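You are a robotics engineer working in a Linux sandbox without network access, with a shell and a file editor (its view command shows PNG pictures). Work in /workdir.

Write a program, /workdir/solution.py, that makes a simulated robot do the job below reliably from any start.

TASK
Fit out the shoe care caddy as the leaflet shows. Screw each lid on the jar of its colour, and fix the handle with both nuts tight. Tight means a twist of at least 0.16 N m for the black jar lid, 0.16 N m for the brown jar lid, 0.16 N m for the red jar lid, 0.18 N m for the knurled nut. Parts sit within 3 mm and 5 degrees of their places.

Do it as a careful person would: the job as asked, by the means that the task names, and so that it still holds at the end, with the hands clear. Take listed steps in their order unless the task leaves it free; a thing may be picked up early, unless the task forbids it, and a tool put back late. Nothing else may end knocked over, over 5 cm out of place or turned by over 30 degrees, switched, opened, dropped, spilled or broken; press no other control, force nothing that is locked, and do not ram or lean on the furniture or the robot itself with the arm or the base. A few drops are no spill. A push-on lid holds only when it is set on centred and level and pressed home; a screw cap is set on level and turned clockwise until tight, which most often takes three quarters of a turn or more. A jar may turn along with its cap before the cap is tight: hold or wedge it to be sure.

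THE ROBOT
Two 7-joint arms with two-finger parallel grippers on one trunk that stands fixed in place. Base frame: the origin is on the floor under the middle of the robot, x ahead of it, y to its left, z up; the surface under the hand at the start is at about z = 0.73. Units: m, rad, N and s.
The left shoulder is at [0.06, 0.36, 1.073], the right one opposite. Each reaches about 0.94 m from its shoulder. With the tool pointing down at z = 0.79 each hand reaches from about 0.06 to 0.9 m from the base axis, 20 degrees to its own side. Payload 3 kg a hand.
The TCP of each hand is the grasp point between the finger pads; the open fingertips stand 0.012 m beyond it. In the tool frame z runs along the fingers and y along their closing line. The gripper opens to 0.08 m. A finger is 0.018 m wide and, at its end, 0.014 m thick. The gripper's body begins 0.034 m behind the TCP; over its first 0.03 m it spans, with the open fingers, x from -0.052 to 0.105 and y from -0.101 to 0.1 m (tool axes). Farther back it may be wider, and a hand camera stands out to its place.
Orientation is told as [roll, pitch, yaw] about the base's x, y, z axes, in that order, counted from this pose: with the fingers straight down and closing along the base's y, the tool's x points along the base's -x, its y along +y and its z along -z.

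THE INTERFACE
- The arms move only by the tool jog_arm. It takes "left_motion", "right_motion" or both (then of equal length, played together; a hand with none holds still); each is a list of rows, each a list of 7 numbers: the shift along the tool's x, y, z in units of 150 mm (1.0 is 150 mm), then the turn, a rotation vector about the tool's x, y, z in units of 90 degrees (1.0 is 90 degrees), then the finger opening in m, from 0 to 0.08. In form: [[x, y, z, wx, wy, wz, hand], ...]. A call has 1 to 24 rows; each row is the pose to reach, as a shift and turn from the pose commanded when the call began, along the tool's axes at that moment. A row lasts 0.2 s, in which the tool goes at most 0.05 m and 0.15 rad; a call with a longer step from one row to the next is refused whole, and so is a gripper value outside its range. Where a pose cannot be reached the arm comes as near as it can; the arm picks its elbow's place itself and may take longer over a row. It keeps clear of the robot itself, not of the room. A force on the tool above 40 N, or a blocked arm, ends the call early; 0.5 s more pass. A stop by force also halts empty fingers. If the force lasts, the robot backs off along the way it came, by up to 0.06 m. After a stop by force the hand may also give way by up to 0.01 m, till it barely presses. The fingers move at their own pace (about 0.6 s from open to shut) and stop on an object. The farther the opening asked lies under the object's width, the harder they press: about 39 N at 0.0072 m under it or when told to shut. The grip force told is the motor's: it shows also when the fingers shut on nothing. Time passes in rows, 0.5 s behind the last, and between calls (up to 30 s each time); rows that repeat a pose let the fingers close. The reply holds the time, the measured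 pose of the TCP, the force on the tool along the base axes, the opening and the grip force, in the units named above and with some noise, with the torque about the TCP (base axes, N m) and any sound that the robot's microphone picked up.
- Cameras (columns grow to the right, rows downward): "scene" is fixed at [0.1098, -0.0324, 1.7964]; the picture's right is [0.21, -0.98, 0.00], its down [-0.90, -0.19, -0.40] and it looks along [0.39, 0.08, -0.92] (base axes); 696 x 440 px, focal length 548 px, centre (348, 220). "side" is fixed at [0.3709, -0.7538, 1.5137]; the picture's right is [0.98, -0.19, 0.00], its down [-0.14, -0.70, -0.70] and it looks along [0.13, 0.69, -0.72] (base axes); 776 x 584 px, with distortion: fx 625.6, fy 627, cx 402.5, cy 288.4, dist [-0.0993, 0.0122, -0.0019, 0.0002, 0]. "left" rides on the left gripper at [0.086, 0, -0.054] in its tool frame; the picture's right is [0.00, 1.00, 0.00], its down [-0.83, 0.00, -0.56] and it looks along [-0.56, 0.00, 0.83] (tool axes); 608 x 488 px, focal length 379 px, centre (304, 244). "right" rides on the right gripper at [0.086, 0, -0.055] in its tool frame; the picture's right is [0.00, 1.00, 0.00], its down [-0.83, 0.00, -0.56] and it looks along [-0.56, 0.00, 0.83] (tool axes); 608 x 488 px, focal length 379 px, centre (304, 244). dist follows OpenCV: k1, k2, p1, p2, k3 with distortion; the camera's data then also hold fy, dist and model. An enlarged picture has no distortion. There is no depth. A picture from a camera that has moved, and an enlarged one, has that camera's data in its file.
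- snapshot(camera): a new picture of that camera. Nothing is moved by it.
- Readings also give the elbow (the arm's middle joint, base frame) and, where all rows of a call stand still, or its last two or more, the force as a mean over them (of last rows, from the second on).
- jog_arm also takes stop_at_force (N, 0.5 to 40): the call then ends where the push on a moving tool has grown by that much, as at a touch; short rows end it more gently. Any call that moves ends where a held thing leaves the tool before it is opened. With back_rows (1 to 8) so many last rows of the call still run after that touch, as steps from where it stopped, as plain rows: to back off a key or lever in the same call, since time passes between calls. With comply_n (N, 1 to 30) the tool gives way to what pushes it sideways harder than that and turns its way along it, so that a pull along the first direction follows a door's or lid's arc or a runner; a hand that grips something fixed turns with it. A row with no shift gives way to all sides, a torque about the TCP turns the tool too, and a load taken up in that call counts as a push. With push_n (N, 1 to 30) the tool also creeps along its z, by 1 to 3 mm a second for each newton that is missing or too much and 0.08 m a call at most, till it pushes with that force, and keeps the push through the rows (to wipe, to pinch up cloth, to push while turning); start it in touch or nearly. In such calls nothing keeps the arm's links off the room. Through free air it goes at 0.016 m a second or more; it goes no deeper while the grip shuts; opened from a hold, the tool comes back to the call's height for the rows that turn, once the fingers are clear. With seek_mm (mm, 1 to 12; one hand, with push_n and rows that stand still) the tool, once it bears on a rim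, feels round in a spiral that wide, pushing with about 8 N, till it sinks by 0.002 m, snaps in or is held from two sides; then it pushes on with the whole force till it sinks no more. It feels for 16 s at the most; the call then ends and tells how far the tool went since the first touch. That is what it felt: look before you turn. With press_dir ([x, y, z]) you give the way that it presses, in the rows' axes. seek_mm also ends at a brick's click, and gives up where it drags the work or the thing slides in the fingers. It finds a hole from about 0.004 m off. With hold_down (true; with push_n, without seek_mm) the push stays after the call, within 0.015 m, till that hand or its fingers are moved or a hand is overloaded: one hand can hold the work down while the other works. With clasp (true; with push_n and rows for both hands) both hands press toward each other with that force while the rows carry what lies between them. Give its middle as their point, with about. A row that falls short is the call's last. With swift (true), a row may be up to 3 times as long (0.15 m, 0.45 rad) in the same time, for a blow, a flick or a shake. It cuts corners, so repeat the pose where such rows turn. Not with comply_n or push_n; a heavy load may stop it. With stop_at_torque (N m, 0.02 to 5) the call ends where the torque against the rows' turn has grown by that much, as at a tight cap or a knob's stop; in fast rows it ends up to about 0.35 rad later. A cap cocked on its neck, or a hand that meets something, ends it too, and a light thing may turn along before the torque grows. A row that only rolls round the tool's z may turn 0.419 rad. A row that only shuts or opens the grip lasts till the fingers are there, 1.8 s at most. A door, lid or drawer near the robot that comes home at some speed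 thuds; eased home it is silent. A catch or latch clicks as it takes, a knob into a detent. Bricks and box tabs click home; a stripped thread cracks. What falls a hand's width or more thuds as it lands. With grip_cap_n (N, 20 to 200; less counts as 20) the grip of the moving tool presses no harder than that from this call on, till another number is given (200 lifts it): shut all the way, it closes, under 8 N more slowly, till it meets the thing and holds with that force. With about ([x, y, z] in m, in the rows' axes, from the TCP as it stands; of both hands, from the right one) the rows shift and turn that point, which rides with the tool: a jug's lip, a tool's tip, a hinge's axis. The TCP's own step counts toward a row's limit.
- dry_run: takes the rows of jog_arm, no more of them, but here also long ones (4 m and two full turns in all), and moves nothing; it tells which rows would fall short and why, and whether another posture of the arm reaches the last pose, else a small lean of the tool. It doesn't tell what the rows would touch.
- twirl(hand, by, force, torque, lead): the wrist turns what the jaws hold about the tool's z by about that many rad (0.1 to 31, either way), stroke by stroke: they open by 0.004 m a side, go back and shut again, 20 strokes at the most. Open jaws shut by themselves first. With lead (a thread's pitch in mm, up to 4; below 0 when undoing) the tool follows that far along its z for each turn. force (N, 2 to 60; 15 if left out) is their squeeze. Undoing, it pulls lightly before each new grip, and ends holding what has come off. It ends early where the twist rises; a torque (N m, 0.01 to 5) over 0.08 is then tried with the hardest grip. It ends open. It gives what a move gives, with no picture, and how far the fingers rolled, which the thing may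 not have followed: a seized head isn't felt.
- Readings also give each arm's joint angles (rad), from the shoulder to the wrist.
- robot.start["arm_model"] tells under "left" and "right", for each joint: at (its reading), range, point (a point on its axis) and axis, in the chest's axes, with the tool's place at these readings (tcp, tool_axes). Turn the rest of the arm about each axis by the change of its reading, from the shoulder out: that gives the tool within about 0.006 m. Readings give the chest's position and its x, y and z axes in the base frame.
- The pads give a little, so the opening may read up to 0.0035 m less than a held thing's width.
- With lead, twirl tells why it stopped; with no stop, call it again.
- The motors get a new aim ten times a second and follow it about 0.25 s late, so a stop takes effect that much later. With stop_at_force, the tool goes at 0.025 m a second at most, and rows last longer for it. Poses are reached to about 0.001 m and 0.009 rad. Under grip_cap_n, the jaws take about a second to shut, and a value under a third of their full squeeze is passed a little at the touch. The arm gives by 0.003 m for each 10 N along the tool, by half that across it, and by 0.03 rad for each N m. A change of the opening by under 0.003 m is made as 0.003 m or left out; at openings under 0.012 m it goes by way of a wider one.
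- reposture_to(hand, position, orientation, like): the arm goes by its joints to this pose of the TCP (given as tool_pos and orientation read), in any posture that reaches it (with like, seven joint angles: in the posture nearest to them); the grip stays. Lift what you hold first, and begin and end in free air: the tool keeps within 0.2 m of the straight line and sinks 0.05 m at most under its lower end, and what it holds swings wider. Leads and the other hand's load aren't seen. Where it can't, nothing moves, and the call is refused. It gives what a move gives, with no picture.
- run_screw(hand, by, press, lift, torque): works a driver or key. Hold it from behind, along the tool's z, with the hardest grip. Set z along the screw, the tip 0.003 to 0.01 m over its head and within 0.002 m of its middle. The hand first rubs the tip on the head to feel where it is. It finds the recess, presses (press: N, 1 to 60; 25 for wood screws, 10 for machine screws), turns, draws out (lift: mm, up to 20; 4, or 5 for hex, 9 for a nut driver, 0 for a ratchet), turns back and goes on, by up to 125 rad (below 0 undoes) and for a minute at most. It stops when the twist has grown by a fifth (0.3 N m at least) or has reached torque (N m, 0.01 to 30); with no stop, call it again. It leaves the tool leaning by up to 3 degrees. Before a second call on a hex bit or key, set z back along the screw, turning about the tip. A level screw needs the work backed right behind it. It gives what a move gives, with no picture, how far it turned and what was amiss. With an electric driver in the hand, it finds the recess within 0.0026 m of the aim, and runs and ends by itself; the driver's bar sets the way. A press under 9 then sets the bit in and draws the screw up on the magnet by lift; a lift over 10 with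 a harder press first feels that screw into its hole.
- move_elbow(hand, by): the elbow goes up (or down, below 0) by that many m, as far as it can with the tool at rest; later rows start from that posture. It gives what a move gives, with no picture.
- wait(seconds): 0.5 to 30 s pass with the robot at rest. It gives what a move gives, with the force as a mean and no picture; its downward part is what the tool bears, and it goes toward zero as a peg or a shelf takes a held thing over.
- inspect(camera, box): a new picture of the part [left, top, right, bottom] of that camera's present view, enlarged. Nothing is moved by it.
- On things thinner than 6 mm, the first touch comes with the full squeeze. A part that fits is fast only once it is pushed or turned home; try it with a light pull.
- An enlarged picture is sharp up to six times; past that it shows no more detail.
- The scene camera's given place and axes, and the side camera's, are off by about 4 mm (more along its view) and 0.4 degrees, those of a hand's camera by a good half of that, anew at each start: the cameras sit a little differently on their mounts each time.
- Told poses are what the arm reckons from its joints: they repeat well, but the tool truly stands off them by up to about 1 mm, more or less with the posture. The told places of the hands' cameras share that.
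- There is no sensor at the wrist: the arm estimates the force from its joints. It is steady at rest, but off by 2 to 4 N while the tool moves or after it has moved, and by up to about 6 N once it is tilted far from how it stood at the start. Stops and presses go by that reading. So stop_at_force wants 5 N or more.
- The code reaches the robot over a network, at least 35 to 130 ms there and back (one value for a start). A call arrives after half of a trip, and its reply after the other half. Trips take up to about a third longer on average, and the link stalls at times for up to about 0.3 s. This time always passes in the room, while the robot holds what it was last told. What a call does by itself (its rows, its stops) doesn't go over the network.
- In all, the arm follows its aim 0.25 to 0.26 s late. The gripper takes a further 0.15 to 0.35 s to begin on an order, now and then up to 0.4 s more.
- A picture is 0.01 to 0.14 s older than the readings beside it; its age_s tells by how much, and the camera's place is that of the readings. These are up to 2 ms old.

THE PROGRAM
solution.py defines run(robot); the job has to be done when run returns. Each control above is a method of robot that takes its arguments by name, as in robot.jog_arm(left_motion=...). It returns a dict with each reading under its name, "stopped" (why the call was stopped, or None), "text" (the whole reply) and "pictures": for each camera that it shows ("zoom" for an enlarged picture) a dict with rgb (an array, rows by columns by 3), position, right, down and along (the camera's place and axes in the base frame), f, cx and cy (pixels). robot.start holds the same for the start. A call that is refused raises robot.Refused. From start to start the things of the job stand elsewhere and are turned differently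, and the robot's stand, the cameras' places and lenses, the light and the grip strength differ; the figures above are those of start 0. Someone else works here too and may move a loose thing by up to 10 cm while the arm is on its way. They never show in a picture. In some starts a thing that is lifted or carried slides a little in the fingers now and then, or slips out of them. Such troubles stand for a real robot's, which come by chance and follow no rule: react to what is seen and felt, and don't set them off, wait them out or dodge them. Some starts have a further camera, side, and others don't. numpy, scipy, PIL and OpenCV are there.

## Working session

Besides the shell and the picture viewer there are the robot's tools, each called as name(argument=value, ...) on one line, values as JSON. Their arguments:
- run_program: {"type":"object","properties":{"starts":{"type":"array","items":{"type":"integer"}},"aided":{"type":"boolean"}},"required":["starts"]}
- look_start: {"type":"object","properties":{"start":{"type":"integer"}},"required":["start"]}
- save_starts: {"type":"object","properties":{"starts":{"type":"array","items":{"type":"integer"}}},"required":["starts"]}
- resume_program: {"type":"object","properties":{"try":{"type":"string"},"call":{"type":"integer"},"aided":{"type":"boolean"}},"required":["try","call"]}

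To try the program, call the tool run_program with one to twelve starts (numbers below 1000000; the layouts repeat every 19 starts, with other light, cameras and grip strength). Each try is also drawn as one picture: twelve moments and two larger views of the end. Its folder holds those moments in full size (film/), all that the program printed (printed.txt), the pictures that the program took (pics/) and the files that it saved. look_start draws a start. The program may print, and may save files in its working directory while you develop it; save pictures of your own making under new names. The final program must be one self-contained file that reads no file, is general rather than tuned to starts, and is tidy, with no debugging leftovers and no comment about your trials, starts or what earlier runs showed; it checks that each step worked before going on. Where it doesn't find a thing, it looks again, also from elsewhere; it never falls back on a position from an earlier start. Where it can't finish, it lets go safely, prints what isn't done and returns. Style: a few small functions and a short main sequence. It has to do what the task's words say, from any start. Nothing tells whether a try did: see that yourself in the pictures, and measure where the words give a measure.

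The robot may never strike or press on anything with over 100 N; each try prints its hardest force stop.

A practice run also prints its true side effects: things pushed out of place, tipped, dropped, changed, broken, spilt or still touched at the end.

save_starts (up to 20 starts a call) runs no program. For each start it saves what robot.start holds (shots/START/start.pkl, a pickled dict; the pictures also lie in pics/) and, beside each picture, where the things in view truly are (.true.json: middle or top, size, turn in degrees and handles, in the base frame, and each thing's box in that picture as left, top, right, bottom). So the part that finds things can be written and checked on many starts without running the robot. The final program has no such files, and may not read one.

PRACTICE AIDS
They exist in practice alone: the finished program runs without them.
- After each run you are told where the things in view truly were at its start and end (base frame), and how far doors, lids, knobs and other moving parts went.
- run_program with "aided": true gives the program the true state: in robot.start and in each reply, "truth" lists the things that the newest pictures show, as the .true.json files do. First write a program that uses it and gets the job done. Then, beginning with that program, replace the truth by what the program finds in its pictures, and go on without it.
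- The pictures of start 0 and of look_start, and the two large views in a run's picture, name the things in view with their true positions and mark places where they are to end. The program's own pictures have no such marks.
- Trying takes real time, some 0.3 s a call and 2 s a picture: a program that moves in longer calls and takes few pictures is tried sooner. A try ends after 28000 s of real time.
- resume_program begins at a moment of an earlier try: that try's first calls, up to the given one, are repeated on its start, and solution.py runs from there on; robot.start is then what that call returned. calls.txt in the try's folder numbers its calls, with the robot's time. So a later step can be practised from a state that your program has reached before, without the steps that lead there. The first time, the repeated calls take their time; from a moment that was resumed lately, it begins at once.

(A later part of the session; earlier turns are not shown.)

```bash
cd /workdir; cat src/e_hand.py src/f_find.py src/g_plan.py
```

```text
# ---------------------------------------------------------------- hands

ALOFT = 0.97
PARKED = {"left": pose([0.42, 0.34, 1.25], DOWN), "right": pose([0.33, -0.66, 1.12], DOWN)}


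def clearance(T, opening, obstacles, limit=0.012):
    """How near the hand at this pose comes to the obstacles (shapes with poses)."""
    least = limit
    for mine in (fingers(round(opening * 1000)), PALM):
        for shape, S in obstacles:
            M = inv(T) @ S
            if np.linalg.norm(place(M, shape.middle) - mine.middle) < shape.radius + mine.radius + limit:
                least = shape.gap(place(inv(M), mine.cloud), mine.gap(place(M, shape.cloud), least))
    return least


def vantage(target, distance, yaw, pitch):
    """The tool pose at which the target shows in the picture, clear of the fingers."""
    R = downward(yaw, pitch)
    return pose(target - R @ place(MOUNT, distance * unit(np.array([0, -0.12, 1]))), R)


def at_least(T, height):
    return moved(T, UP * max(height - T[2, 3], 0))


class Hand(Arm):
    """An arm whose tool pose is kept in step with that of its camera."""

    def __init__(self, robot, side):
        self.offset, self.correction, self.wood = np.eye(4), np.eye(4), (0, 0)
        super().__init__(robot, side)

    def read(self, reply):
        super().read(reply)
        self.T = self.T @ self.offset
        return reply

    def travel(self, goal, jaws=None):
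        """Take the empty hand up, across and down to a pose."""
        if self.T[2, 3] < ALOFT - 0.03 or jaws:
            self.jog(at_least(self.T, ALOFT), jaws)
        self.swing(at_least(goal, ALOFT))
        if self.reply["stopped"] or self.jog(goal, rest=1):
            raise Trouble(f"the {self.side} arm was stopped on its way: {self.reply['stopped']}")

    def look(self):
        view = View(self.robot.snapshot(camera=self.side)["pictures"][self.side], self.correction, wood=self.wood)
        self.offset = self.offset @ inv(self.T) @ view.told @ inv(MOUNT)
        self.T = view.told @ inv(MOUNT)
        view.screens = [(fingers(round(self.opening * 1000)), self.T)]
        return view

    def look_round(self, target, distance, board):
        """Pictures of a place from the sides that the arm can get to."""
        views, way = [], 1 if self.side == "right" else -1
        for yaw, pitch in ((-1.1, 0), (0, 0.5), (0, 0), (1.2, 0), (2.4, 0.1)):
            options = (vantage(target, distance, way * yaw + extra, share * pitch) for share in (1, 0.5) for extra in (0, -0.3, 0.3))
            goal = next((T for T in options if clearance(T, 0.08, [(ROOM, board)]) > 0 and np.isfinite(self.posture(at_least(T, ALOFT))[1])), None)
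            if goal is not None:
                self.travel(at_least(goal, ALOFT - 0.02))
                views.append(self.look())
                views[-1].screens.append((RACKS, board))
        return views

    def settle(self, goal, within=0.0002):
        """Creep up to a pose till the readings agree with it."""
        for _ in range(3):
            self.jog(goal, rest=1)
            if np.linalg.norm(goal[:3, 3] - self.T[:3, 3]) < within and np.linalg.norm(turn_of(goal[:3, :3] @ self.T[:3, :3].T)) < 10 * within:
                break


# ---------------------------------------------------------------- finding things

def likeness(tints, tint):
    return np.exp(-np.sum((tints - np.float32(tint)) ** 2, -1) / (2 * 0.25 ** 2))


class Sweep:
    """What the views agree on in space: level grids, one over the other, of edges in eight directions and of tints."""
    CELL, LAYER, RIM = 0.003, 0.0055, 64

    def __init__(self, views, low, high):
        self.views, self.low, self.layers = views, np.array(low), {}
        self.size = np.ceil((np.array(high) - low)[:2] / self.CELL).astype(int)
        self.grid = np.dstack([*np.mgrid[:2 * self.size[0], :2 * self.size[1]] - 0.5, np.zeros(2 * self.size)]) * self.CELL / 2 + low

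    def layer(self, number):
        if number not in self.layers:
            points, total, count = self.grid + UP * number * self.LAYER, 0, 0.3
            for view in self.views:
                coarse = points[4::8, 4::8]
                seen = view.shows(coarse.reshape(-1, 3)).reshape(coarse.shape[:2]).astype(np.float32)
                seen, tints = cv2.resize(cv2.erode(seen, None), self.size[::-1]), view.tints(points[::2, ::2])
                total = total + seen * np.array([*self.directions(view, points), *(likeness(tints, tint) for tint in TINTS.values())])
                count = count + seen
            self.layers[number] = np.pad(total / np.maximum(count, 2.3), ((0, 0), (self.RIM,) * 2, (self.RIM,) * 2))
        return self.layers[number]

    @staticmethod
    def directions(view, points):
        image = np.log(np.maximum(view.sample(view.pixels(points)), 0) + 15)
        dx, dy = cv2.Sobel(image, -1, 0, 1), cv2.Sobel(image, -1, 1, 0)
        a, b = np.einsum("ijk,ijk->ij", dx - dy, dx + dy), 2 * np.einsum("ijk,ijk->ij", dx, dy)
        power = np.hypot(a, b) + 1e-6
        strength = power / (power + 0.12) * np.sqrt(power / cv2.dilate(power, np.ones((3, 3))))
        maps = [strength * np.maximum(-(a * np.cos(angle) + b * np.sin(angle)) / power, 0) ** 2 for angle in np.arange(8, dtype=np.float32) * np.pi / 4]
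        maps = np.array([cv2.dilate(one, np.ones((4, 4)))[1::2, 1::2] for one in maps])
        return maps - maps.mean(0)

    def evidence(self, shape, T, tint):
        """The cells that speak for a shape at this pose: where they lie, in which of the grids, and their weights."""
        index = shape.contour(place(inv(T), T[:3, 3] + UP))
        index = index[np.abs(shape.tangents[index] @ T[2, :3]) < 0.6]
        index = index[::1 + len(index) // 80]
        tangents = shape.tangents[index] @ T[:3, :3].T
        grids = np.round(np.arctan2(tangents[:, 1], tangents[:, 0]) * 8 / np.pi).astype(int) % 8
        votes = [(point, grid, 1 / len(index)) for point, grid in zip(shape.points[index], grids)]
        votes += [(point, 8 + list(TINTS.values()).index(tint), 0.03) for point in shape.crown if tint]
        return [(np.round(place(T, point) / [self.CELL, self.CELL, self.LAYER]).astype(int), grid, weight) for point, grid, weight in votes]

    def search(self, shape, rotations, floors, tint=None):
        """Poses for a shape, likeliest first, that is turned in one of these ways and lies on one of these layers."""
        poses = [pose([*-(R @ shape.middle)[:2], -(shape.cloud @ R[2]).min()], R) for R in rotations]
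        best, which = np.full(self.size, -1.0, np.float32), np.zeros((*self.size, 2), int)
        for number, T in enumerate(poses):
            votes = self.evidence(shape, T, tint)
            for floor in floors:
                score = np.zeros(self.size, np.float32)
                for (x, y, z), grid, weight in votes:
                    score += weight * self.layer(z + floor)[grid, x + self.RIM:, y + self.RIM:][:self.size[0], :self.size[1]]
                which[score > best], best = (number, floor), np.maximum(best, score)
        peaks = np.argwhere(best == cv2.dilate(best, np.ones((5, 5))))
        return [moved(poses[which[x, y, 0]], self.low + [x * self.CELL, y * self.CELL, which[x, y, 1] * self.LAYER])
                for x, y in peaks[np.argsort(-best[tuple(peaks.T)])[:80]]]


def overlap(shape, T, others, depth):
    """Whether the shape at this pose would reach so deep into one of the others, or to the core of either."""
    def enters(one, other, M):
        return other.gap(place(M, one.cloud), 0.001) < -depth or other.gap(place(M, one.core), 0.001) < 0

    return any(enters(shape, other, inv(S) @ T) or enters(other, shape, inv(T) @ S) for other, S in others
               if np.linalg.norm(place(S, other.middle) - place(T, shape.middle)) < other.radius + shape.radius)


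def headings(part, tilts):
    """Ways that a part may be turned: tilted by each of these vectors, then all round the vertical."""
    rotations = []
    for tilt in tilts:
        sides = len(part.turns) if abs(turn(tilt)[2, 2]) > 0.99 else 1
        count = int(np.ceil(2 * np.pi * part.shape.radius / 0.008 / sides))
        rotations += [turn(UP * 2 * np.pi / sides * k / count) @ turn(tilt) for k in range(count)]
    return rotations


def judge(part, guess, views, others):
    """How well edges and colour bear out the part near a guess (0 to 1; tilted counts less), and its pose."""
    T, share = fit(part.shape, guess, views, 0.005, (0.01, 0.25), others)
    crown = place(T, part.shape.crown)
    tints = [view.tints(crown[seen]) for view in views for seen in [view.shows(crown, others)] if seen.any()]
    if part.tint and tints and T[2, 2] > 0.7 and part.tint != max(TINTS.values(), key=lambda tint: likeness(np.median(np.vstack(tints), 0), tint)):
        share *= 0.55
    return 0.0 if overlap(part.shape, T, others, 0.003) else share - min(3 * (1 - T[2, 2]), 0.05), T


def climb(part, guess, views, others):
    """Judge a guess in the nearest views that show it; if it is nearly right, try it turned this way and that."""
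    middle = place(guess, part.shape.middle)
    views = [view for view in views if view.shows(middle[None] + UP * 0.01, others[:1])[0]]
    views = sorted(views, key=lambda view: np.linalg.norm(view.T[:3, 3] - middle))[:10]
    best, before = judge(part, guess, views, others) if len(views) > 1 else (0.0, guess), 0.25
    while before + 0.02 < best[0] < 0.6:
        before, T = best
        tilts = 0.35 * np.array([[0, 0, 0], [1, 0, 0], [-1, 0, 0], [0, 1, 0], [0, -1, 0]])
        best = max([best] + [judge(part, about(place(T, part.shape.middle), tilt) @ T, views, others) for tilt in tilts], key=first)
    if len(part.turns) == 1 and best[0] > 0.4:
        best = max(best, judge(part, best[1] @ pose([0, 0, 0], turn(UP * np.pi)), views, others), key=first)
    return best


def locate(part, sweep, others, thorough):
    """The best score and pose for a part: it is sought upright, then tilted, then lying in any way and at any height."""
    axes = np.array([[1, 0, 0], [0, 1, 0], [-1, 0, 0], [0, -1, 0]])[:1 if len(part.turns) > 2 else 4 // len(part.turns)]
    best = 0.0, None
    stages = [([0], range(3)), ([0.3, 0.8, np.pi / 2], range(3)), ([0, 0.5, 1.1, np.pi / 2, np.pi], range(13))]
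    for angles, floors in stages[:2 + thorough]:
        tilts = [angle * axis for angle in angles for axis in (axes if angle else axes[:1])]
        guesses = sweep.search(part.shape, headings(part, tilts), floors, part.tint)
        for guess in itertools.islice((T for T in guesses if not overlap(part.shape, T, others, 0.005)), 5):
            best = max(best, climb(part, guess, sweep.views, others), key=first)
            if best[0] > 0.65:
                break
        if best[0] > 0.52:
            break
    return best


# ---------------------------------------------------------------- planning

Way = collections.namedtuple("Way", "cost hand hold take put")


def ranked(poses, opening, obstacles, room):
    """The tool poses at which the hand is clear, with a cost for being near things."""
    clear = [T for T in poses if clearance(T, opening, obstacles, 0.001) > 0.0003]
    return sorted(((0.006 / max(clearance(moved(T, UP * 0.008), opening, obstacles, 0.008), 0.0003)
                    + 2 * (clearance(T, opening, room, 0.001) < 0), T) for T in clear), key=first)


def easiest(hand, options, opening, obstacles):
    """Of ranked poses, the one that suits this hand best and that it can come to from above and from behind."""
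    best = np.inf, None
    for cost, T in options:
        if cost < best[0]:
            cost += hand.posture(T)[1] + 3 * max(-T[1, 3] * np.sign(hand.points[0, 1]) - 0.1, 0)
            ways = [T @ pose([0, 0, -0.03]), T @ pose([0, 0, -0.06]), moved(T, UP * 0.03), moved(T, UP * 0.08), T @ pose([0, 0, -0.12])]
            if (cost < best[0] and all(clearance(way, opening, obstacles, 0.001) > 0 for way in ways)
                    and all(np.isfinite(hand.posture(way)[1]) for way in (ways[-1], moved(T, UP * 0.15)))):
                best = cost, T
    return best


def plan(bench, part, start, goals, holds):
    """The cheapest way to take a part that lies at `start` to one of the goals."""
    best, obstacles, room = Way(np.inf, None, None, None, None), bench.obstacles(part), [(ROOM, bench.board)]
    for hold in sorted(holds, key=first):
        if hold.cost + 1.5 < best.cost:
            wide, narrow = min(hold.width + 0.014, 0.08), hold.width + 0.006
            takes = ranked([start @ S @ hold.T for S in part.turns], wide, obstacles, room)
            puts = ranked([goal @ S @ hold.T for goal in goals for S in part.turns if takes], narrow, bench.obstacles(part, part.on), room)
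            for hand in bench.hands if puts else ():
                take_cost, take = easiest(hand, takes, wide, obstacles)
                put_cost, put = easiest(hand, puts if take is not None else [], narrow, bench.obstacles(part, part.on))
                best = min(best, Way(hold.cost + take_cost + put_cost, hand, hold, take, put), key=first)
    return best


def free_spots(bench, part):
    """Poses on the front of the board at which the part has room to stand."""
    for y in (0, 0.055, -0.055, 0.17, -0.17, 0.25, 0.33):
        for x in (-0.125, -0.188):
            T = bench.board @ pose([x, y, 0])
            if all(shape.gap(place(inv(S) @ T, part.shape.cloud), 0.01) > 0.008 for shape, S in bench.obstacles(part)[2:]):
                yield T


def route(bench, part):
    """A way for the part and whether it leads to its spot; else it leads to a place where the part can be taken better."""
    goal = moved(bench.goal(part), UP * part.drop)
    way = plan(bench, part, part.T, [goal], part.holds)
    if np.isfinite(way.cost):
        return way, True
    spots = (T for T in free_spots(bench, part) if np.isfinite(plan(bench, part, T, [goal], part.holds).cost))
    way = plan(bench, part, part.T, list(itertools.islice(spots, 4)), part.holds + part.spare)
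    if np.isfinite(way.cost):
        return way, False
    raise Trouble(f"no hand can take the {part.name} as it lies")
```

```bash
cd /workdir; cat src/h_bench.py src/i_steps.py; cat dev/tail_log.py
```

```text
# ---------------------------------------------------------------- the bench

def tilt(T):
    return np.arccos(np.clip(T[2, 2], -1, 1))


def levelled(T, point):
    """The pose set upright, turned about one of its own points."""
    return about(place(T, point), unit(np.cross(T[:3, 2], UP)) * tilt(T)) @ T


class Bench:
    """The two hands and what they know of the things on the table."""

    def __init__(self, robot):
        self.robot, self.parts = robot, kit()
        self.hands = self.right, self.left = Hand(robot, "right"), Hand(robot, "left")
        self.board = self.caddy = None

    def things(self, *but):
        return [(CADDY, self.caddy)] + [(part.shape, part.T) for part in self.parts if part not in but and part.T is not None]

    def obstacles(self, *but):
        return [(BOARD, self.board), (TABLE, self.board), (RACKS, self.board), *self.things(*but)]

    def goal(self, part):
        """Where the part is to go: on the part that takes it, if there is one."""
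        return part.on.T @ inv(part.on.spot) @ part.spot if part.on else self.caddy @ part.spot

    def use(self, hand):
        """Park the other hand, out of this one's way."""
        for other in self.hands:
            if other is not hand and np.linalg.norm(other.T[:3, 3] - PARKED[other.side][:3, 3]) > 0.02:
                other.travel(PARKED[other.side], 0.08)
        return hand

    def find_caddy(self):
        hand = self.use(self.right)
        for y in (0, -0.15, 0.1):
            hand.travel(vantage(np.array([0.52, y, TOP]), 0.48, 0, 0.25), 0.08)
            views = [hand.look()]
            guesses = Sweep(views, [0.25, -0.4, TOP], [0.9, 0.4, TOP]).search(CADDY, [turn(UP * yaw) for yaw in np.arange(-0.6, 0.61, 0.03)], [0])
            share, T = max((fit(CADDY, T, views, 0.005, (0.01, 0.01, 0.001, 0.002, 0.002, 0.05))[::-1] for T in guesses[:4]), key=first)
            if share > 0.65:
                return T
        raise Trouble("the caddy is not to be seen")

    def calibrate(self, hand):
        """From views of the caddy all round, find how the camera sits on the hand and what colour it gives the board."""
        views = self.use(hand).look_round(place(self.caddy, [-0.01, 0, 0.02]), 0.3, self.board)
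        spread = (0.01, 0.01, 0.004, 0.002, 0.002, 0.03)
        for reach in (0.004, 0.002, 0.007):
            for view in views:
                view.T = view.told
            T, share = fit(CADDY, fit(CADDY, self.caddy, views, reach, spread)[0], views, 0.003, spread, mount=(0.002, 0.004))
            if share > 0.7:
                self.board = self.caddy = T
                wood = place(T, np.mgrid[-0.2:0.1:0.02, -0.38:0.38:0.02, 0:1].reshape(3, -1).T)
                hand.wood = np.median(np.vstack([view.tints(wood[view.shows(wood, self.things())]) for view in views]), 0)
                hand.correction = inv(views[0].told) @ views[0].T
                for view in views:
                    view.wood = hand.wood
                return views
        raise Trouble(f"the {hand.side} camera does not agree with itself about the caddy")

    def look_at(self, x, y, distance):
        """Views of a place given in the board's frame, taken by the hand on that side."""
        target = place(self.board, [np.clip(x, -0.2, 0.06), np.clip(y, -0.4, 0.34), 0])
        return self.use(self.left if target[1] > 0.02 else self.right).look_round(target, distance, self.board)

    def sweep(self, views, x=0.0, y=0.0, reach=0.6):
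        return Sweep(views, self.board[:3, 3] + [max(x - reach, -0.28), max(y - reach, -0.6), -0.011],
                     self.board[:3, 3] + [min(x + reach, 0.33), min(y + reach, 0.58), 0])

    def survey(self):
        """Find the caddy, then the parts, large ones first."""
        self.board = self.caddy = self.find_caddy()
        views = self.calibrate(self.right) + self.look_at(-0.07, -0.28, 0.41) + self.calibrate(self.left) + self.look_at(-0.07, 0.28, 0.41)
        sweep = self.sweep(views)
        for part in sorted(self.parts, key=lambda part: -part.shape.radius):
            score, T = locate(part, sweep, self.things(part), thorough=False)
            part.T, part.sure = T if score > 0.4 else None, score > 0.6 and tilt(T) < 0.4

    def search(self, part):
        """Look for a part closely where it was last known, then round there, then all over the table."""
        places = [] if part.T is None else [(*place(inv(self.board) @ part.T, part.shape.middle)[:2], distance) for distance in (0.27, 0.4)]
        for x, y, distance in places + [(-0.05, y, 0.42) for y in (0, 0.3, -0.3)]:
            score, T = locate(part, self.sweep(self.look_at(x, y, distance), x, y, 0.7 * distance), self.things(part), thorough=True)
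            if score > 0.52:
                part.T, part.sure = T, True
                return
        part.T = None
        raise Trouble(f"the {part.name} is not to be seen")

    def confirm(self, part, guess, views):
        """Measure a part that should be near the guess; one that seems level is taken to be so."""
        others = self.things(part, part.on) if part.shape is LID else self.things(part)
        T, share = fit(part.shape, guess, views, 0.005, (0.005, 0.005, 0.003, 0.05, 0.05, 0.1), others)
        flat, flat_share = fit(part.shape, levelled(T, part.shape.middle), views, 0.002, (0.005, 0.005, 0.002, 0.002, 0.002, 0.1), others)
        part.T, part.sure = flat if flat_share > share - 0.04 else T, max(share, flat_share) > 0.5
        if not part.sure:
            part.T = guess
            raise Trouble(f"the {part.name} is not where it should be")

    def track(self, views, *but):
        """Measure the caddy anew, as it may have been shoved, and move along what is in it."""
        for reach in (0.002, 0.006, 0.015):
            T, share = fit(CADDY, self.caddy, views, reach, (reach, reach, 0.0005, 0.002, 0.002, 5 * reach), self.things(*but)[1:])
            if share > 0.6:
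                for part in self.parts:
                    if part.inside:
                        part.T = T @ inv(self.caddy) @ part.T
                self.caddy = T
                return
        raise Trouble("the caddy is not where it was")

    def miss(self, part):
        """The shift and the turn that would take the part's middle to its place in the caddy."""
        goal = self.caddy @ part.spot
        swing = turn_of(goal[:3, :3] @ part.T[:3, :3].T) if len(part.turns) < 5 else unit(np.cross(part.T[:3, 2], UP)) * tilt(part.T)
        return place(goal, part.shape.middle) - place(part.T, part.shape.middle), swing


# ---------------------------------------------------------------- handling

def in_hand(hand, part, guess, views):
    """The held part's pose in the tool frame: about as guessed, unless it fits plainly better slid between the pads."""
    if hand.opening < 0.002:
        part.T, part.sure = hand.T @ guess, False
        raise Trouble(f"the {part.name} has slipped out of the fingers")
    views, hinge = [view.on_tool() for view in views], inv(guess)[:3, 3]
    firm = fit(part.shape, guess, views, 0.002, (0.002, 0.0005, 0.001, 0.004, 0.006, 0.004), hinge=hinge)
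    slid = fit(part.shape, guess, views, 0.006, (0.01, 0.001, 0.01, 0.02, 0.15, 0.02), hinge=hinge)
    return slid[0] if slid[1] > firm[1] + 0.08 else firm[0]


def take(bench, part, way):
    """Grip the part; gives its pose in the tool frame."""
    hand, held = bench.use(way.hand), inv(way.take) @ part.T
    hand.travel(way.take @ pose([0, 0, -0.12]), min(way.hold.width + 0.014, 0.08))
    views = [hand.look()]
    hand.jog(way.take @ pose([0, 0, -0.06]), rest=1)
    bench.confirm(part, part.T, views + [hand.look()])
    grip = part.T @ inv(held)
    if np.linalg.norm(grip[:3, 3] - way.take[:3, 3]) > 0.003 and clearance(grip, hand.jaws, bench.obstacles(part)) < 0:
        raise Trouble(f"the {part.name} needs another hold")
    part.sure = False
    hand.jog(grip @ pose([0, 0, -0.025]))
    hand.jog(grip, stop_at_force=8, rest=1)
    if np.linalg.norm(grip[:3, 3] - hand.T[:3, 3]) > 0.003:
        raise Trouble(f"the fingers met something on their way to the {part.name}")
    hand.jog(hand.T, 0.0, rest=2)
    if not 0.5 * way.hold.width < hand.opening < way.hold.width + 0.003:
        raise Trouble(f"the fingers did not close on the {part.name}")
    part.inside = False
    return in_hand(hand, part, inv(hand.T) @ part.T, [hand.look()])


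def carry(bench, hand, part, held, goal, hover):
    """Bring the held part over the caddy's posts to hover over a tool pose; gives two views taken on the way down."""
    def lifted(T):
        return moved(T, UP * max(bench.board[2, 3] + 0.16 - place(T @ held, part.shape.cloud)[:, 2].min(), 0.06))

    views = []
    for move, T in ((hand.jog, lifted(hand.T)), (hand.glide, lifted(goal)), (hand.jog, moved(goal, UP * hover))):
        stopped = move(T, rest=2)
        part.T = hand.T @ held
        if stopped or hand.opening < 0.002:
            raise Trouble(f"the {part.name} did not get there: {stopped}")
        views += [hand.look()] if move == hand.glide or views else []
    return views


def lower(hand, put):
    """Go down to a pose, as far as a touch allows; tells whether it got within 4 mm."""
    hand.jog(put, step=0.005, stop_at_force=10, rest=1)
    return hand.T[2, 3] < put[2, 3] + 0.004


def let_go(bench, hand, part, held, width):
    """Open the fingers, draw them off and see where the part has come to rest."""
    guess = moved(hand.T @ held, -UP * max(part.drop, 0) * part.inside)
    hand.jog(hand.T, width + 0.007, rest=2)
    views, start = [], hand.T
    for back in (0.05, 0.12):
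        hand.jog(start @ pose([0, 0, -back]), rest=2)
        views.append(hand.look())
    bench.confirm(part, guess, views)
    return views


def insert(bench, hand, part, held, put):
    """Carry the held part to the caddy and lower it onto its spot; gives its pose in the tool frame."""
    facing = inv(bench.goal(part)) @ put @ held
    facing = moved(min(part.turns, key=lambda S: np.linalg.norm(S[:3, :3] - facing[:3, :3])), UP * part.drop)
    askew = pose([0, 0, 0], turn(UP * 0.25 * (part.shape is LONG)))
    hover = 0.038 if part.shape is LONG else 0.025 if part.shape in (LID, NUT) else 0.046
    views = carry(bench, hand, part, held, bench.goal(part) @ facing @ askew @ inv(held), hover)
    for _ in range(3):
        held = in_hand(hand, part, held, views[-1:])
        for view in views:
            view.screens.append((part.shape, view.told @ inv(MOUNT) @ held))
        bench.track(views, part)
        put = bench.goal(part) @ facing @ inv(held)
        if clearance(moved(put, UP * 0.001), hand.opening + 0.004, bench.obstacles(part, part.on)) < 0:
            raise Trouble(f"the {part.name} sits badly in the fingers")
        hand.settle(moved(put, UP * (hover - 0.008 * (part.shape is not LONG))))
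        if lower(hand, put):
            part.inside = True
            return held
        hand.jog(moved(put, UP * hover), rest=2)
        views = [hand.look()]
    raise Trouble(f"the {part.name} does not go in")


def set_aside(bench, hand, part, held, width, spots):
    """Stand the held part on the first of these places that the hand can get to."""
    obstacles = bench.obstacles(part)
    for spot in spots:
        options = ranked([spot @ S @ inv(held) for S in part.turns], width + 0.006, obstacles, [(ROOM, bench.board)])
        put = easiest(hand, options, width + 0.006, obstacles)[1]
        if put is not None:
            spot = put @ held
            held = in_hand(hand, part, held, carry(bench, hand, part, held, put, 0.04))
            lower(hand, moved(spot @ inv(held), -UP * 0.002))
            return let_go(bench, hand, part, held, width)
    raise Trouble(f"there is no room to set the {part.name} down")


def move(bench, part):
    """Take the part and put it on its spot, or first on a place from which that is possible."""
    way, direct = route(bench, part)
    hand, held, home = way.hand, take(bench, part, way), part.T
    if not direct:
        set_aside(bench, hand, part, held, way.hold.width, [way.put @ inv(way.hold.T)])
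        return
    try:
        held = insert(bench, hand, part, held, way.put)
    except Trouble:
        if hand.opening > 0.002:
            set_aside(bench, hand, part, held, way.hold.width, [home] * int(tilt(home) < 0.05) + list(free_spots(bench, part)))
        raise
    if part.shape in (LID, NUT):
        part.T = hand.T @ held
        (screw_lid if part.shape is LID else screw_nut)(bench, hand, part)
    else:
        bench.track(let_go(bench, hand, part, held, way.hold.width))
        part.T = max((part.T @ S for S in part.turns), key=lambda T: T[:3, 0] @ bench.caddy[:3, 0])


# ---------------------------------------------------------------- screwing

def free_turn(hand, T, axis, way, obstacles):
    """How far the open hand can turn about an upright axis, anticlockwise (1) or clockwise (-1)."""
    for angle in np.arange(0.04, 2.6, 0.04):
        roll = hand.q[6] - hand.sign * way * angle
        if not hand.range[6, 0] + 0.2 < roll < hand.range[6, 1] - 0.2 or clearance(about(axis, UP * way * angle) @ T, 0.066, obstacles, 0.004) < 0.003:
            break
    return angle - 0.04


def gaze(bench, hand, part):
    """Measure a screwed part from where the hand is."""
    views = [hand.look()]
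    part.T, share = fit(part.shape, part.T, views, 0.003, (0.003, 0.003, 0.002, 0.02, 0.02, 0.001))
    if share < 0.45:
        part.sure = part.inside = False
        raise Trouble(f"the {part.name} has come off")
    return part.T[2, 3] - (bench.caddy @ part.spot)[2, 3]


def centre_jar(bench, hand, lid):
    """Shut the fingers on the lid and slide it, with its jar, to the middle of the compartment."""
    hand.jog(hand.T, 0.0, rest=2)
    gaze(bench, hand, lid)
    shift = bench.miss(lid)[0] * [1, 1, 0]
    hand.jog(moved(hand.T, shift), rest=1)
    lid.T = moved(lid.T, shift)


def screw_lid(bench, hand, lid):
    """Turn the lid in strokes, pressing so that the jar stays put, till two strokes running end on the torque."""
    obstacles, tight = bench.obstacles(lid, lid.on), 0
    for _ in range(45):
        axis = lid.T[:3, 3]
        turns = np.arange(0, free_turn(hand, hand.T, axis, -1, obstacles) + 0.001, 0.04)
        goals = [hand.T] * 2 + [about(axis, -UP * angle) @ hand.T for angle in turns[::-1][::2 if tight else 3][::-1]]
        stopped = hand.jog(goals[:24], push_n=27, stop_at_torque=0.3)
        hand.jog(moved(hand.T, UP * 0.0004 * max(hand.force[2], 0)))
        hand.jog(hand.T, 0.066, rest=1)
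        height = gaze(bench, hand, lid)
        tight = tight + 1 if stopped and "torque" in stopped and height < 0.0015 else 0
        back = free_turn(hand, pose(lid.T[:3, 3] * [1, 1, 0] + UP * hand.T[2, 3], hand.T[:3, :3]), lid.T[:3, 3], 1, obstacles) * (tight < 2)
        grip = pose(lid.T[:3, 3] + UP * lid.holds[0].T[2, 3], downward(np.arctan2(-hand.T[0, 1], hand.T[1, 1])))
        hand.jog([about(grip[:3, 3], UP * angle) @ grip for angle in np.linspace(0, back, 4)], rest=1)
        centre_jar(bench, hand, lid)
        if tight == 2:
            views = let_go(bench, hand, lid, pose(UP * lid.drop) @ inv(hand.T) @ lid.T, 0.057)
            lid.on.T = lid.T @ inv(lid.spot) @ lid.on.spot
            return bench.track(views)
    raise Trouble(f"the {lid.name} does not get tight")


def screw_nut(bench, hand, nut):
    """Run the nut down, centring the hand on it between the spells."""
    for spell in range(12):
        reply = hand.read(bench.robot.twirl(hand=hand.side, by=9.0 if spell else 5.0, force=15, torque=0.3, lead=1.0))
        hand.jaws = hand.opening
        nut.T = pose(place(hand.T, [0, 0, nut.holds[0].T[2, 3]]))
        height = gaze(bench, hand, nut)
        if reply["stopped"] and "torque asked" in reply["stopped"] and height < 0.0015:
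            return bench.track(let_go(bench, hand, nut, inv(hand.T) @ moved(nut.T, UP * nut.drop), 0.03))
        hand.jog(pose(nut.T[:3, 3] + UP * nut.holds[0].T[2, 3], hand.T[:3, :3]), rest=1)
    raise Trouble("the nut does not get tight")


# ---------------------------------------------------------------- the job

def fit_in(bench, part):
    """Get one part onto its spot, finding it anew after each mishap."""
    for _ in range(6):
        try:
            if not part.sure:
                bench.search(part)
            move(bench, part)
            if part.inside:
                shift, swing = bench.miss(part)
                print(f"{part.name}: {1000 * np.linalg.norm(shift):.1f} mm and {np.degrees(np.linalg.norm(swing)):.1f} degrees off its place")
                return
        except (Trouble, bench.robot.Refused) as trouble:
            print(trouble)
            part.inside = False
            back_off(bench)
    raise Trouble(f"the {part.name} could not be fitted")


def back_off(bench):
    """Open the fingers a little and draw the hands up."""
    for hand in bench.hands:
        if hand.T[2, 3] < ALOFT - 0.03:
            hand.jog(hand.T, min(max(hand.jaws, hand.opening + 0.008), 0.08), rest=2)
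            hand.jog(at_least(hand.T @ pose([0, 0, -0.02]), ALOFT))


def run(robot):
    bench = Bench(robot)
    done = 0
    try:
        bench.survey()
        for part in bench.parts:
            fit_in(bench, part)
            done += 1
    except (Trouble, robot.Refused) as trouble:
        print(f"Stopping: {trouble}. Not done: {', '.join(part.name for part in bench.parts[done:])}.")
        back_off(bench)
    bench.use(None)


# ---- dev logging
import pickle, time, os, traceback, builtins
np.set_printoptions(precision=4,suppress=True,linewidth=220)
_LOG=open('log.txt','w'); _B=[None]; _N=[0]
def log(*a): builtins.print(*a,file=_LOG,flush=True)
def print(*a): log('##',*a)
def err(A,B): return np.r_[(A[:3,3]-B[:3,3])*1000,turn_of(A[:3,:3]@B[:3,:3].T)*1000].round(1)
_NAMES={id(v):k for k,v in list(globals().items()) if isinstance(v,Shape)}
_Q=[0]; _fit=fit
def fit(shape,guess,views,reach,*a,**k):
    T,sh=_fit(shape,guess,views,reach,*a,**k)
    if not _Q[0]: log(f'   fit {_NAMES[id(shape)]} n={len(views)} r={reach*1000:.0f} share={sh:.2f}',err(T,guess))
    return T,sh
_locate=locate
def locate(part,sweep,others,thorough):
    _Q[0]=1; t=time.process_time(); r=_locate(part,sweep,others,thorough); _Q[0]=0
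    log(f'  locate {part.name} {r[0]:.2f}',r[1] is not None and (place(inv(_B[0].board)@r[1],part.shape.middle)*1000).round(),r[1] is not None and r[1][:3,2].round(2),f'{time.process_time()-t:.0f}s'); return r
_route=route
def route(bench,part):
    t=time.process_time(); w,d=_route(bench,part); Z=pose(bench.board[:3,3],DOWN)
    log(f'== {part.name} {w.hand.side} direct={d} cost={w.cost:.1f} hold={w.hold.cost:.2f} take',err(w.take,Z).round(),'put',err(w.put,Z).round(),f'{time.process_time()-t:.0f}s'); return w,d
class _Robot:
    def __init__(s,r): s.r=r; s.start=r.start; s.Refused=r.Refused
    def __getattr__(s,k):
        def call(**a):
            _N[0]+=1
            try: r=getattr(s.r,k)(**a)
            except s.Refused as e: log('  REFUSED',k,e); raise
            if k=='snapshot': log(f' #{_N[0]} look {a["camera"]}'); return r
            h=a.get('hand') or ('left' if 'left_motion' in a else 'right'); opts={x:y for x,y in a.items() if x in('push_n','stop_at_force','by')}
            snd=[l for l in r['text'].split('\n') if l.startswith(('sound','heard','micro'))]
            log(f' #{_N[0]} {k[:5]} {h[0]} t={r["clock"]:.0f}',(np.array(r[h+'_tool_pos'])*1000).round(1),np.round(r[h+'_orientation'],2),'F',np.round(r[h+'_force']).astype(int),f'op={r[h+"_opening"]*1000:.1f}',opts or '',(r['stopped'] or '')[:110],*snd)
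            return r
        return call
_init=Bench.__init__
def _newinit(self,robot): _init(self,robot); _B[0]=self
Bench.__init__=_newinit
def _save():
    b=_B[0]; os.makedirs('st',exist_ok=True)
    pickle.dump(dict(board=b.board,caddy=b.caddy,hands=[(h.correction,h.wood) for h in b.hands],parts=[(p.T,p.sure,p.inside) for p in b.parts],model=b.robot.start['arm_model']),open(f'st/{_N[0]}.pkl','wb'))
_fit_in=fit_in
def fit_in(bench,part):
    if part.inside and RESUME: return
    _save(); log(f'STATE {_N[0]} {part.name}'); _fit_in(bench,part)
RESUME=open('/workdir/dev/resume.txt').read().strip() if os.path.exists('/workdir/dev/resume.txt') else ''
_run=run
def run(robot):
    t=time.time()
    if RESUME:
        st=pickle.load(open(f'/workdir/runs/{RESUME}','rb')); robot.start.setdefault('arm_model',st['model']); _N[0]=int(os.path.basename(RESUME)[:-4])
        def survey(b):
            b.board,b.caddy=st['board'],st['caddy']
            for h,(c,w) in zip(b.hands,st['hands']): h.correction,h.wood=c,w; h.jaws=min(round(h.opening,3),.08)
            for p,x in zip(b.parts,st['parts']): p.T,p.sure,p.inside=x
        Bench.survey=survey
    try: _run(_Robot(robot))
    except Exception: log(traceback.format_exc()); builtins.print(traceback.format_exc()[-600:])
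    _LOG.close(); L=[l[3:].strip() for l in open('log.txt') if l.startswith('##')]
    builtins.print(f'{time.time()-t:.0f}s;',' | '.join(l.replace(' mm and ','/').replace(' degrees off its place','')[:90] for l in L))
```

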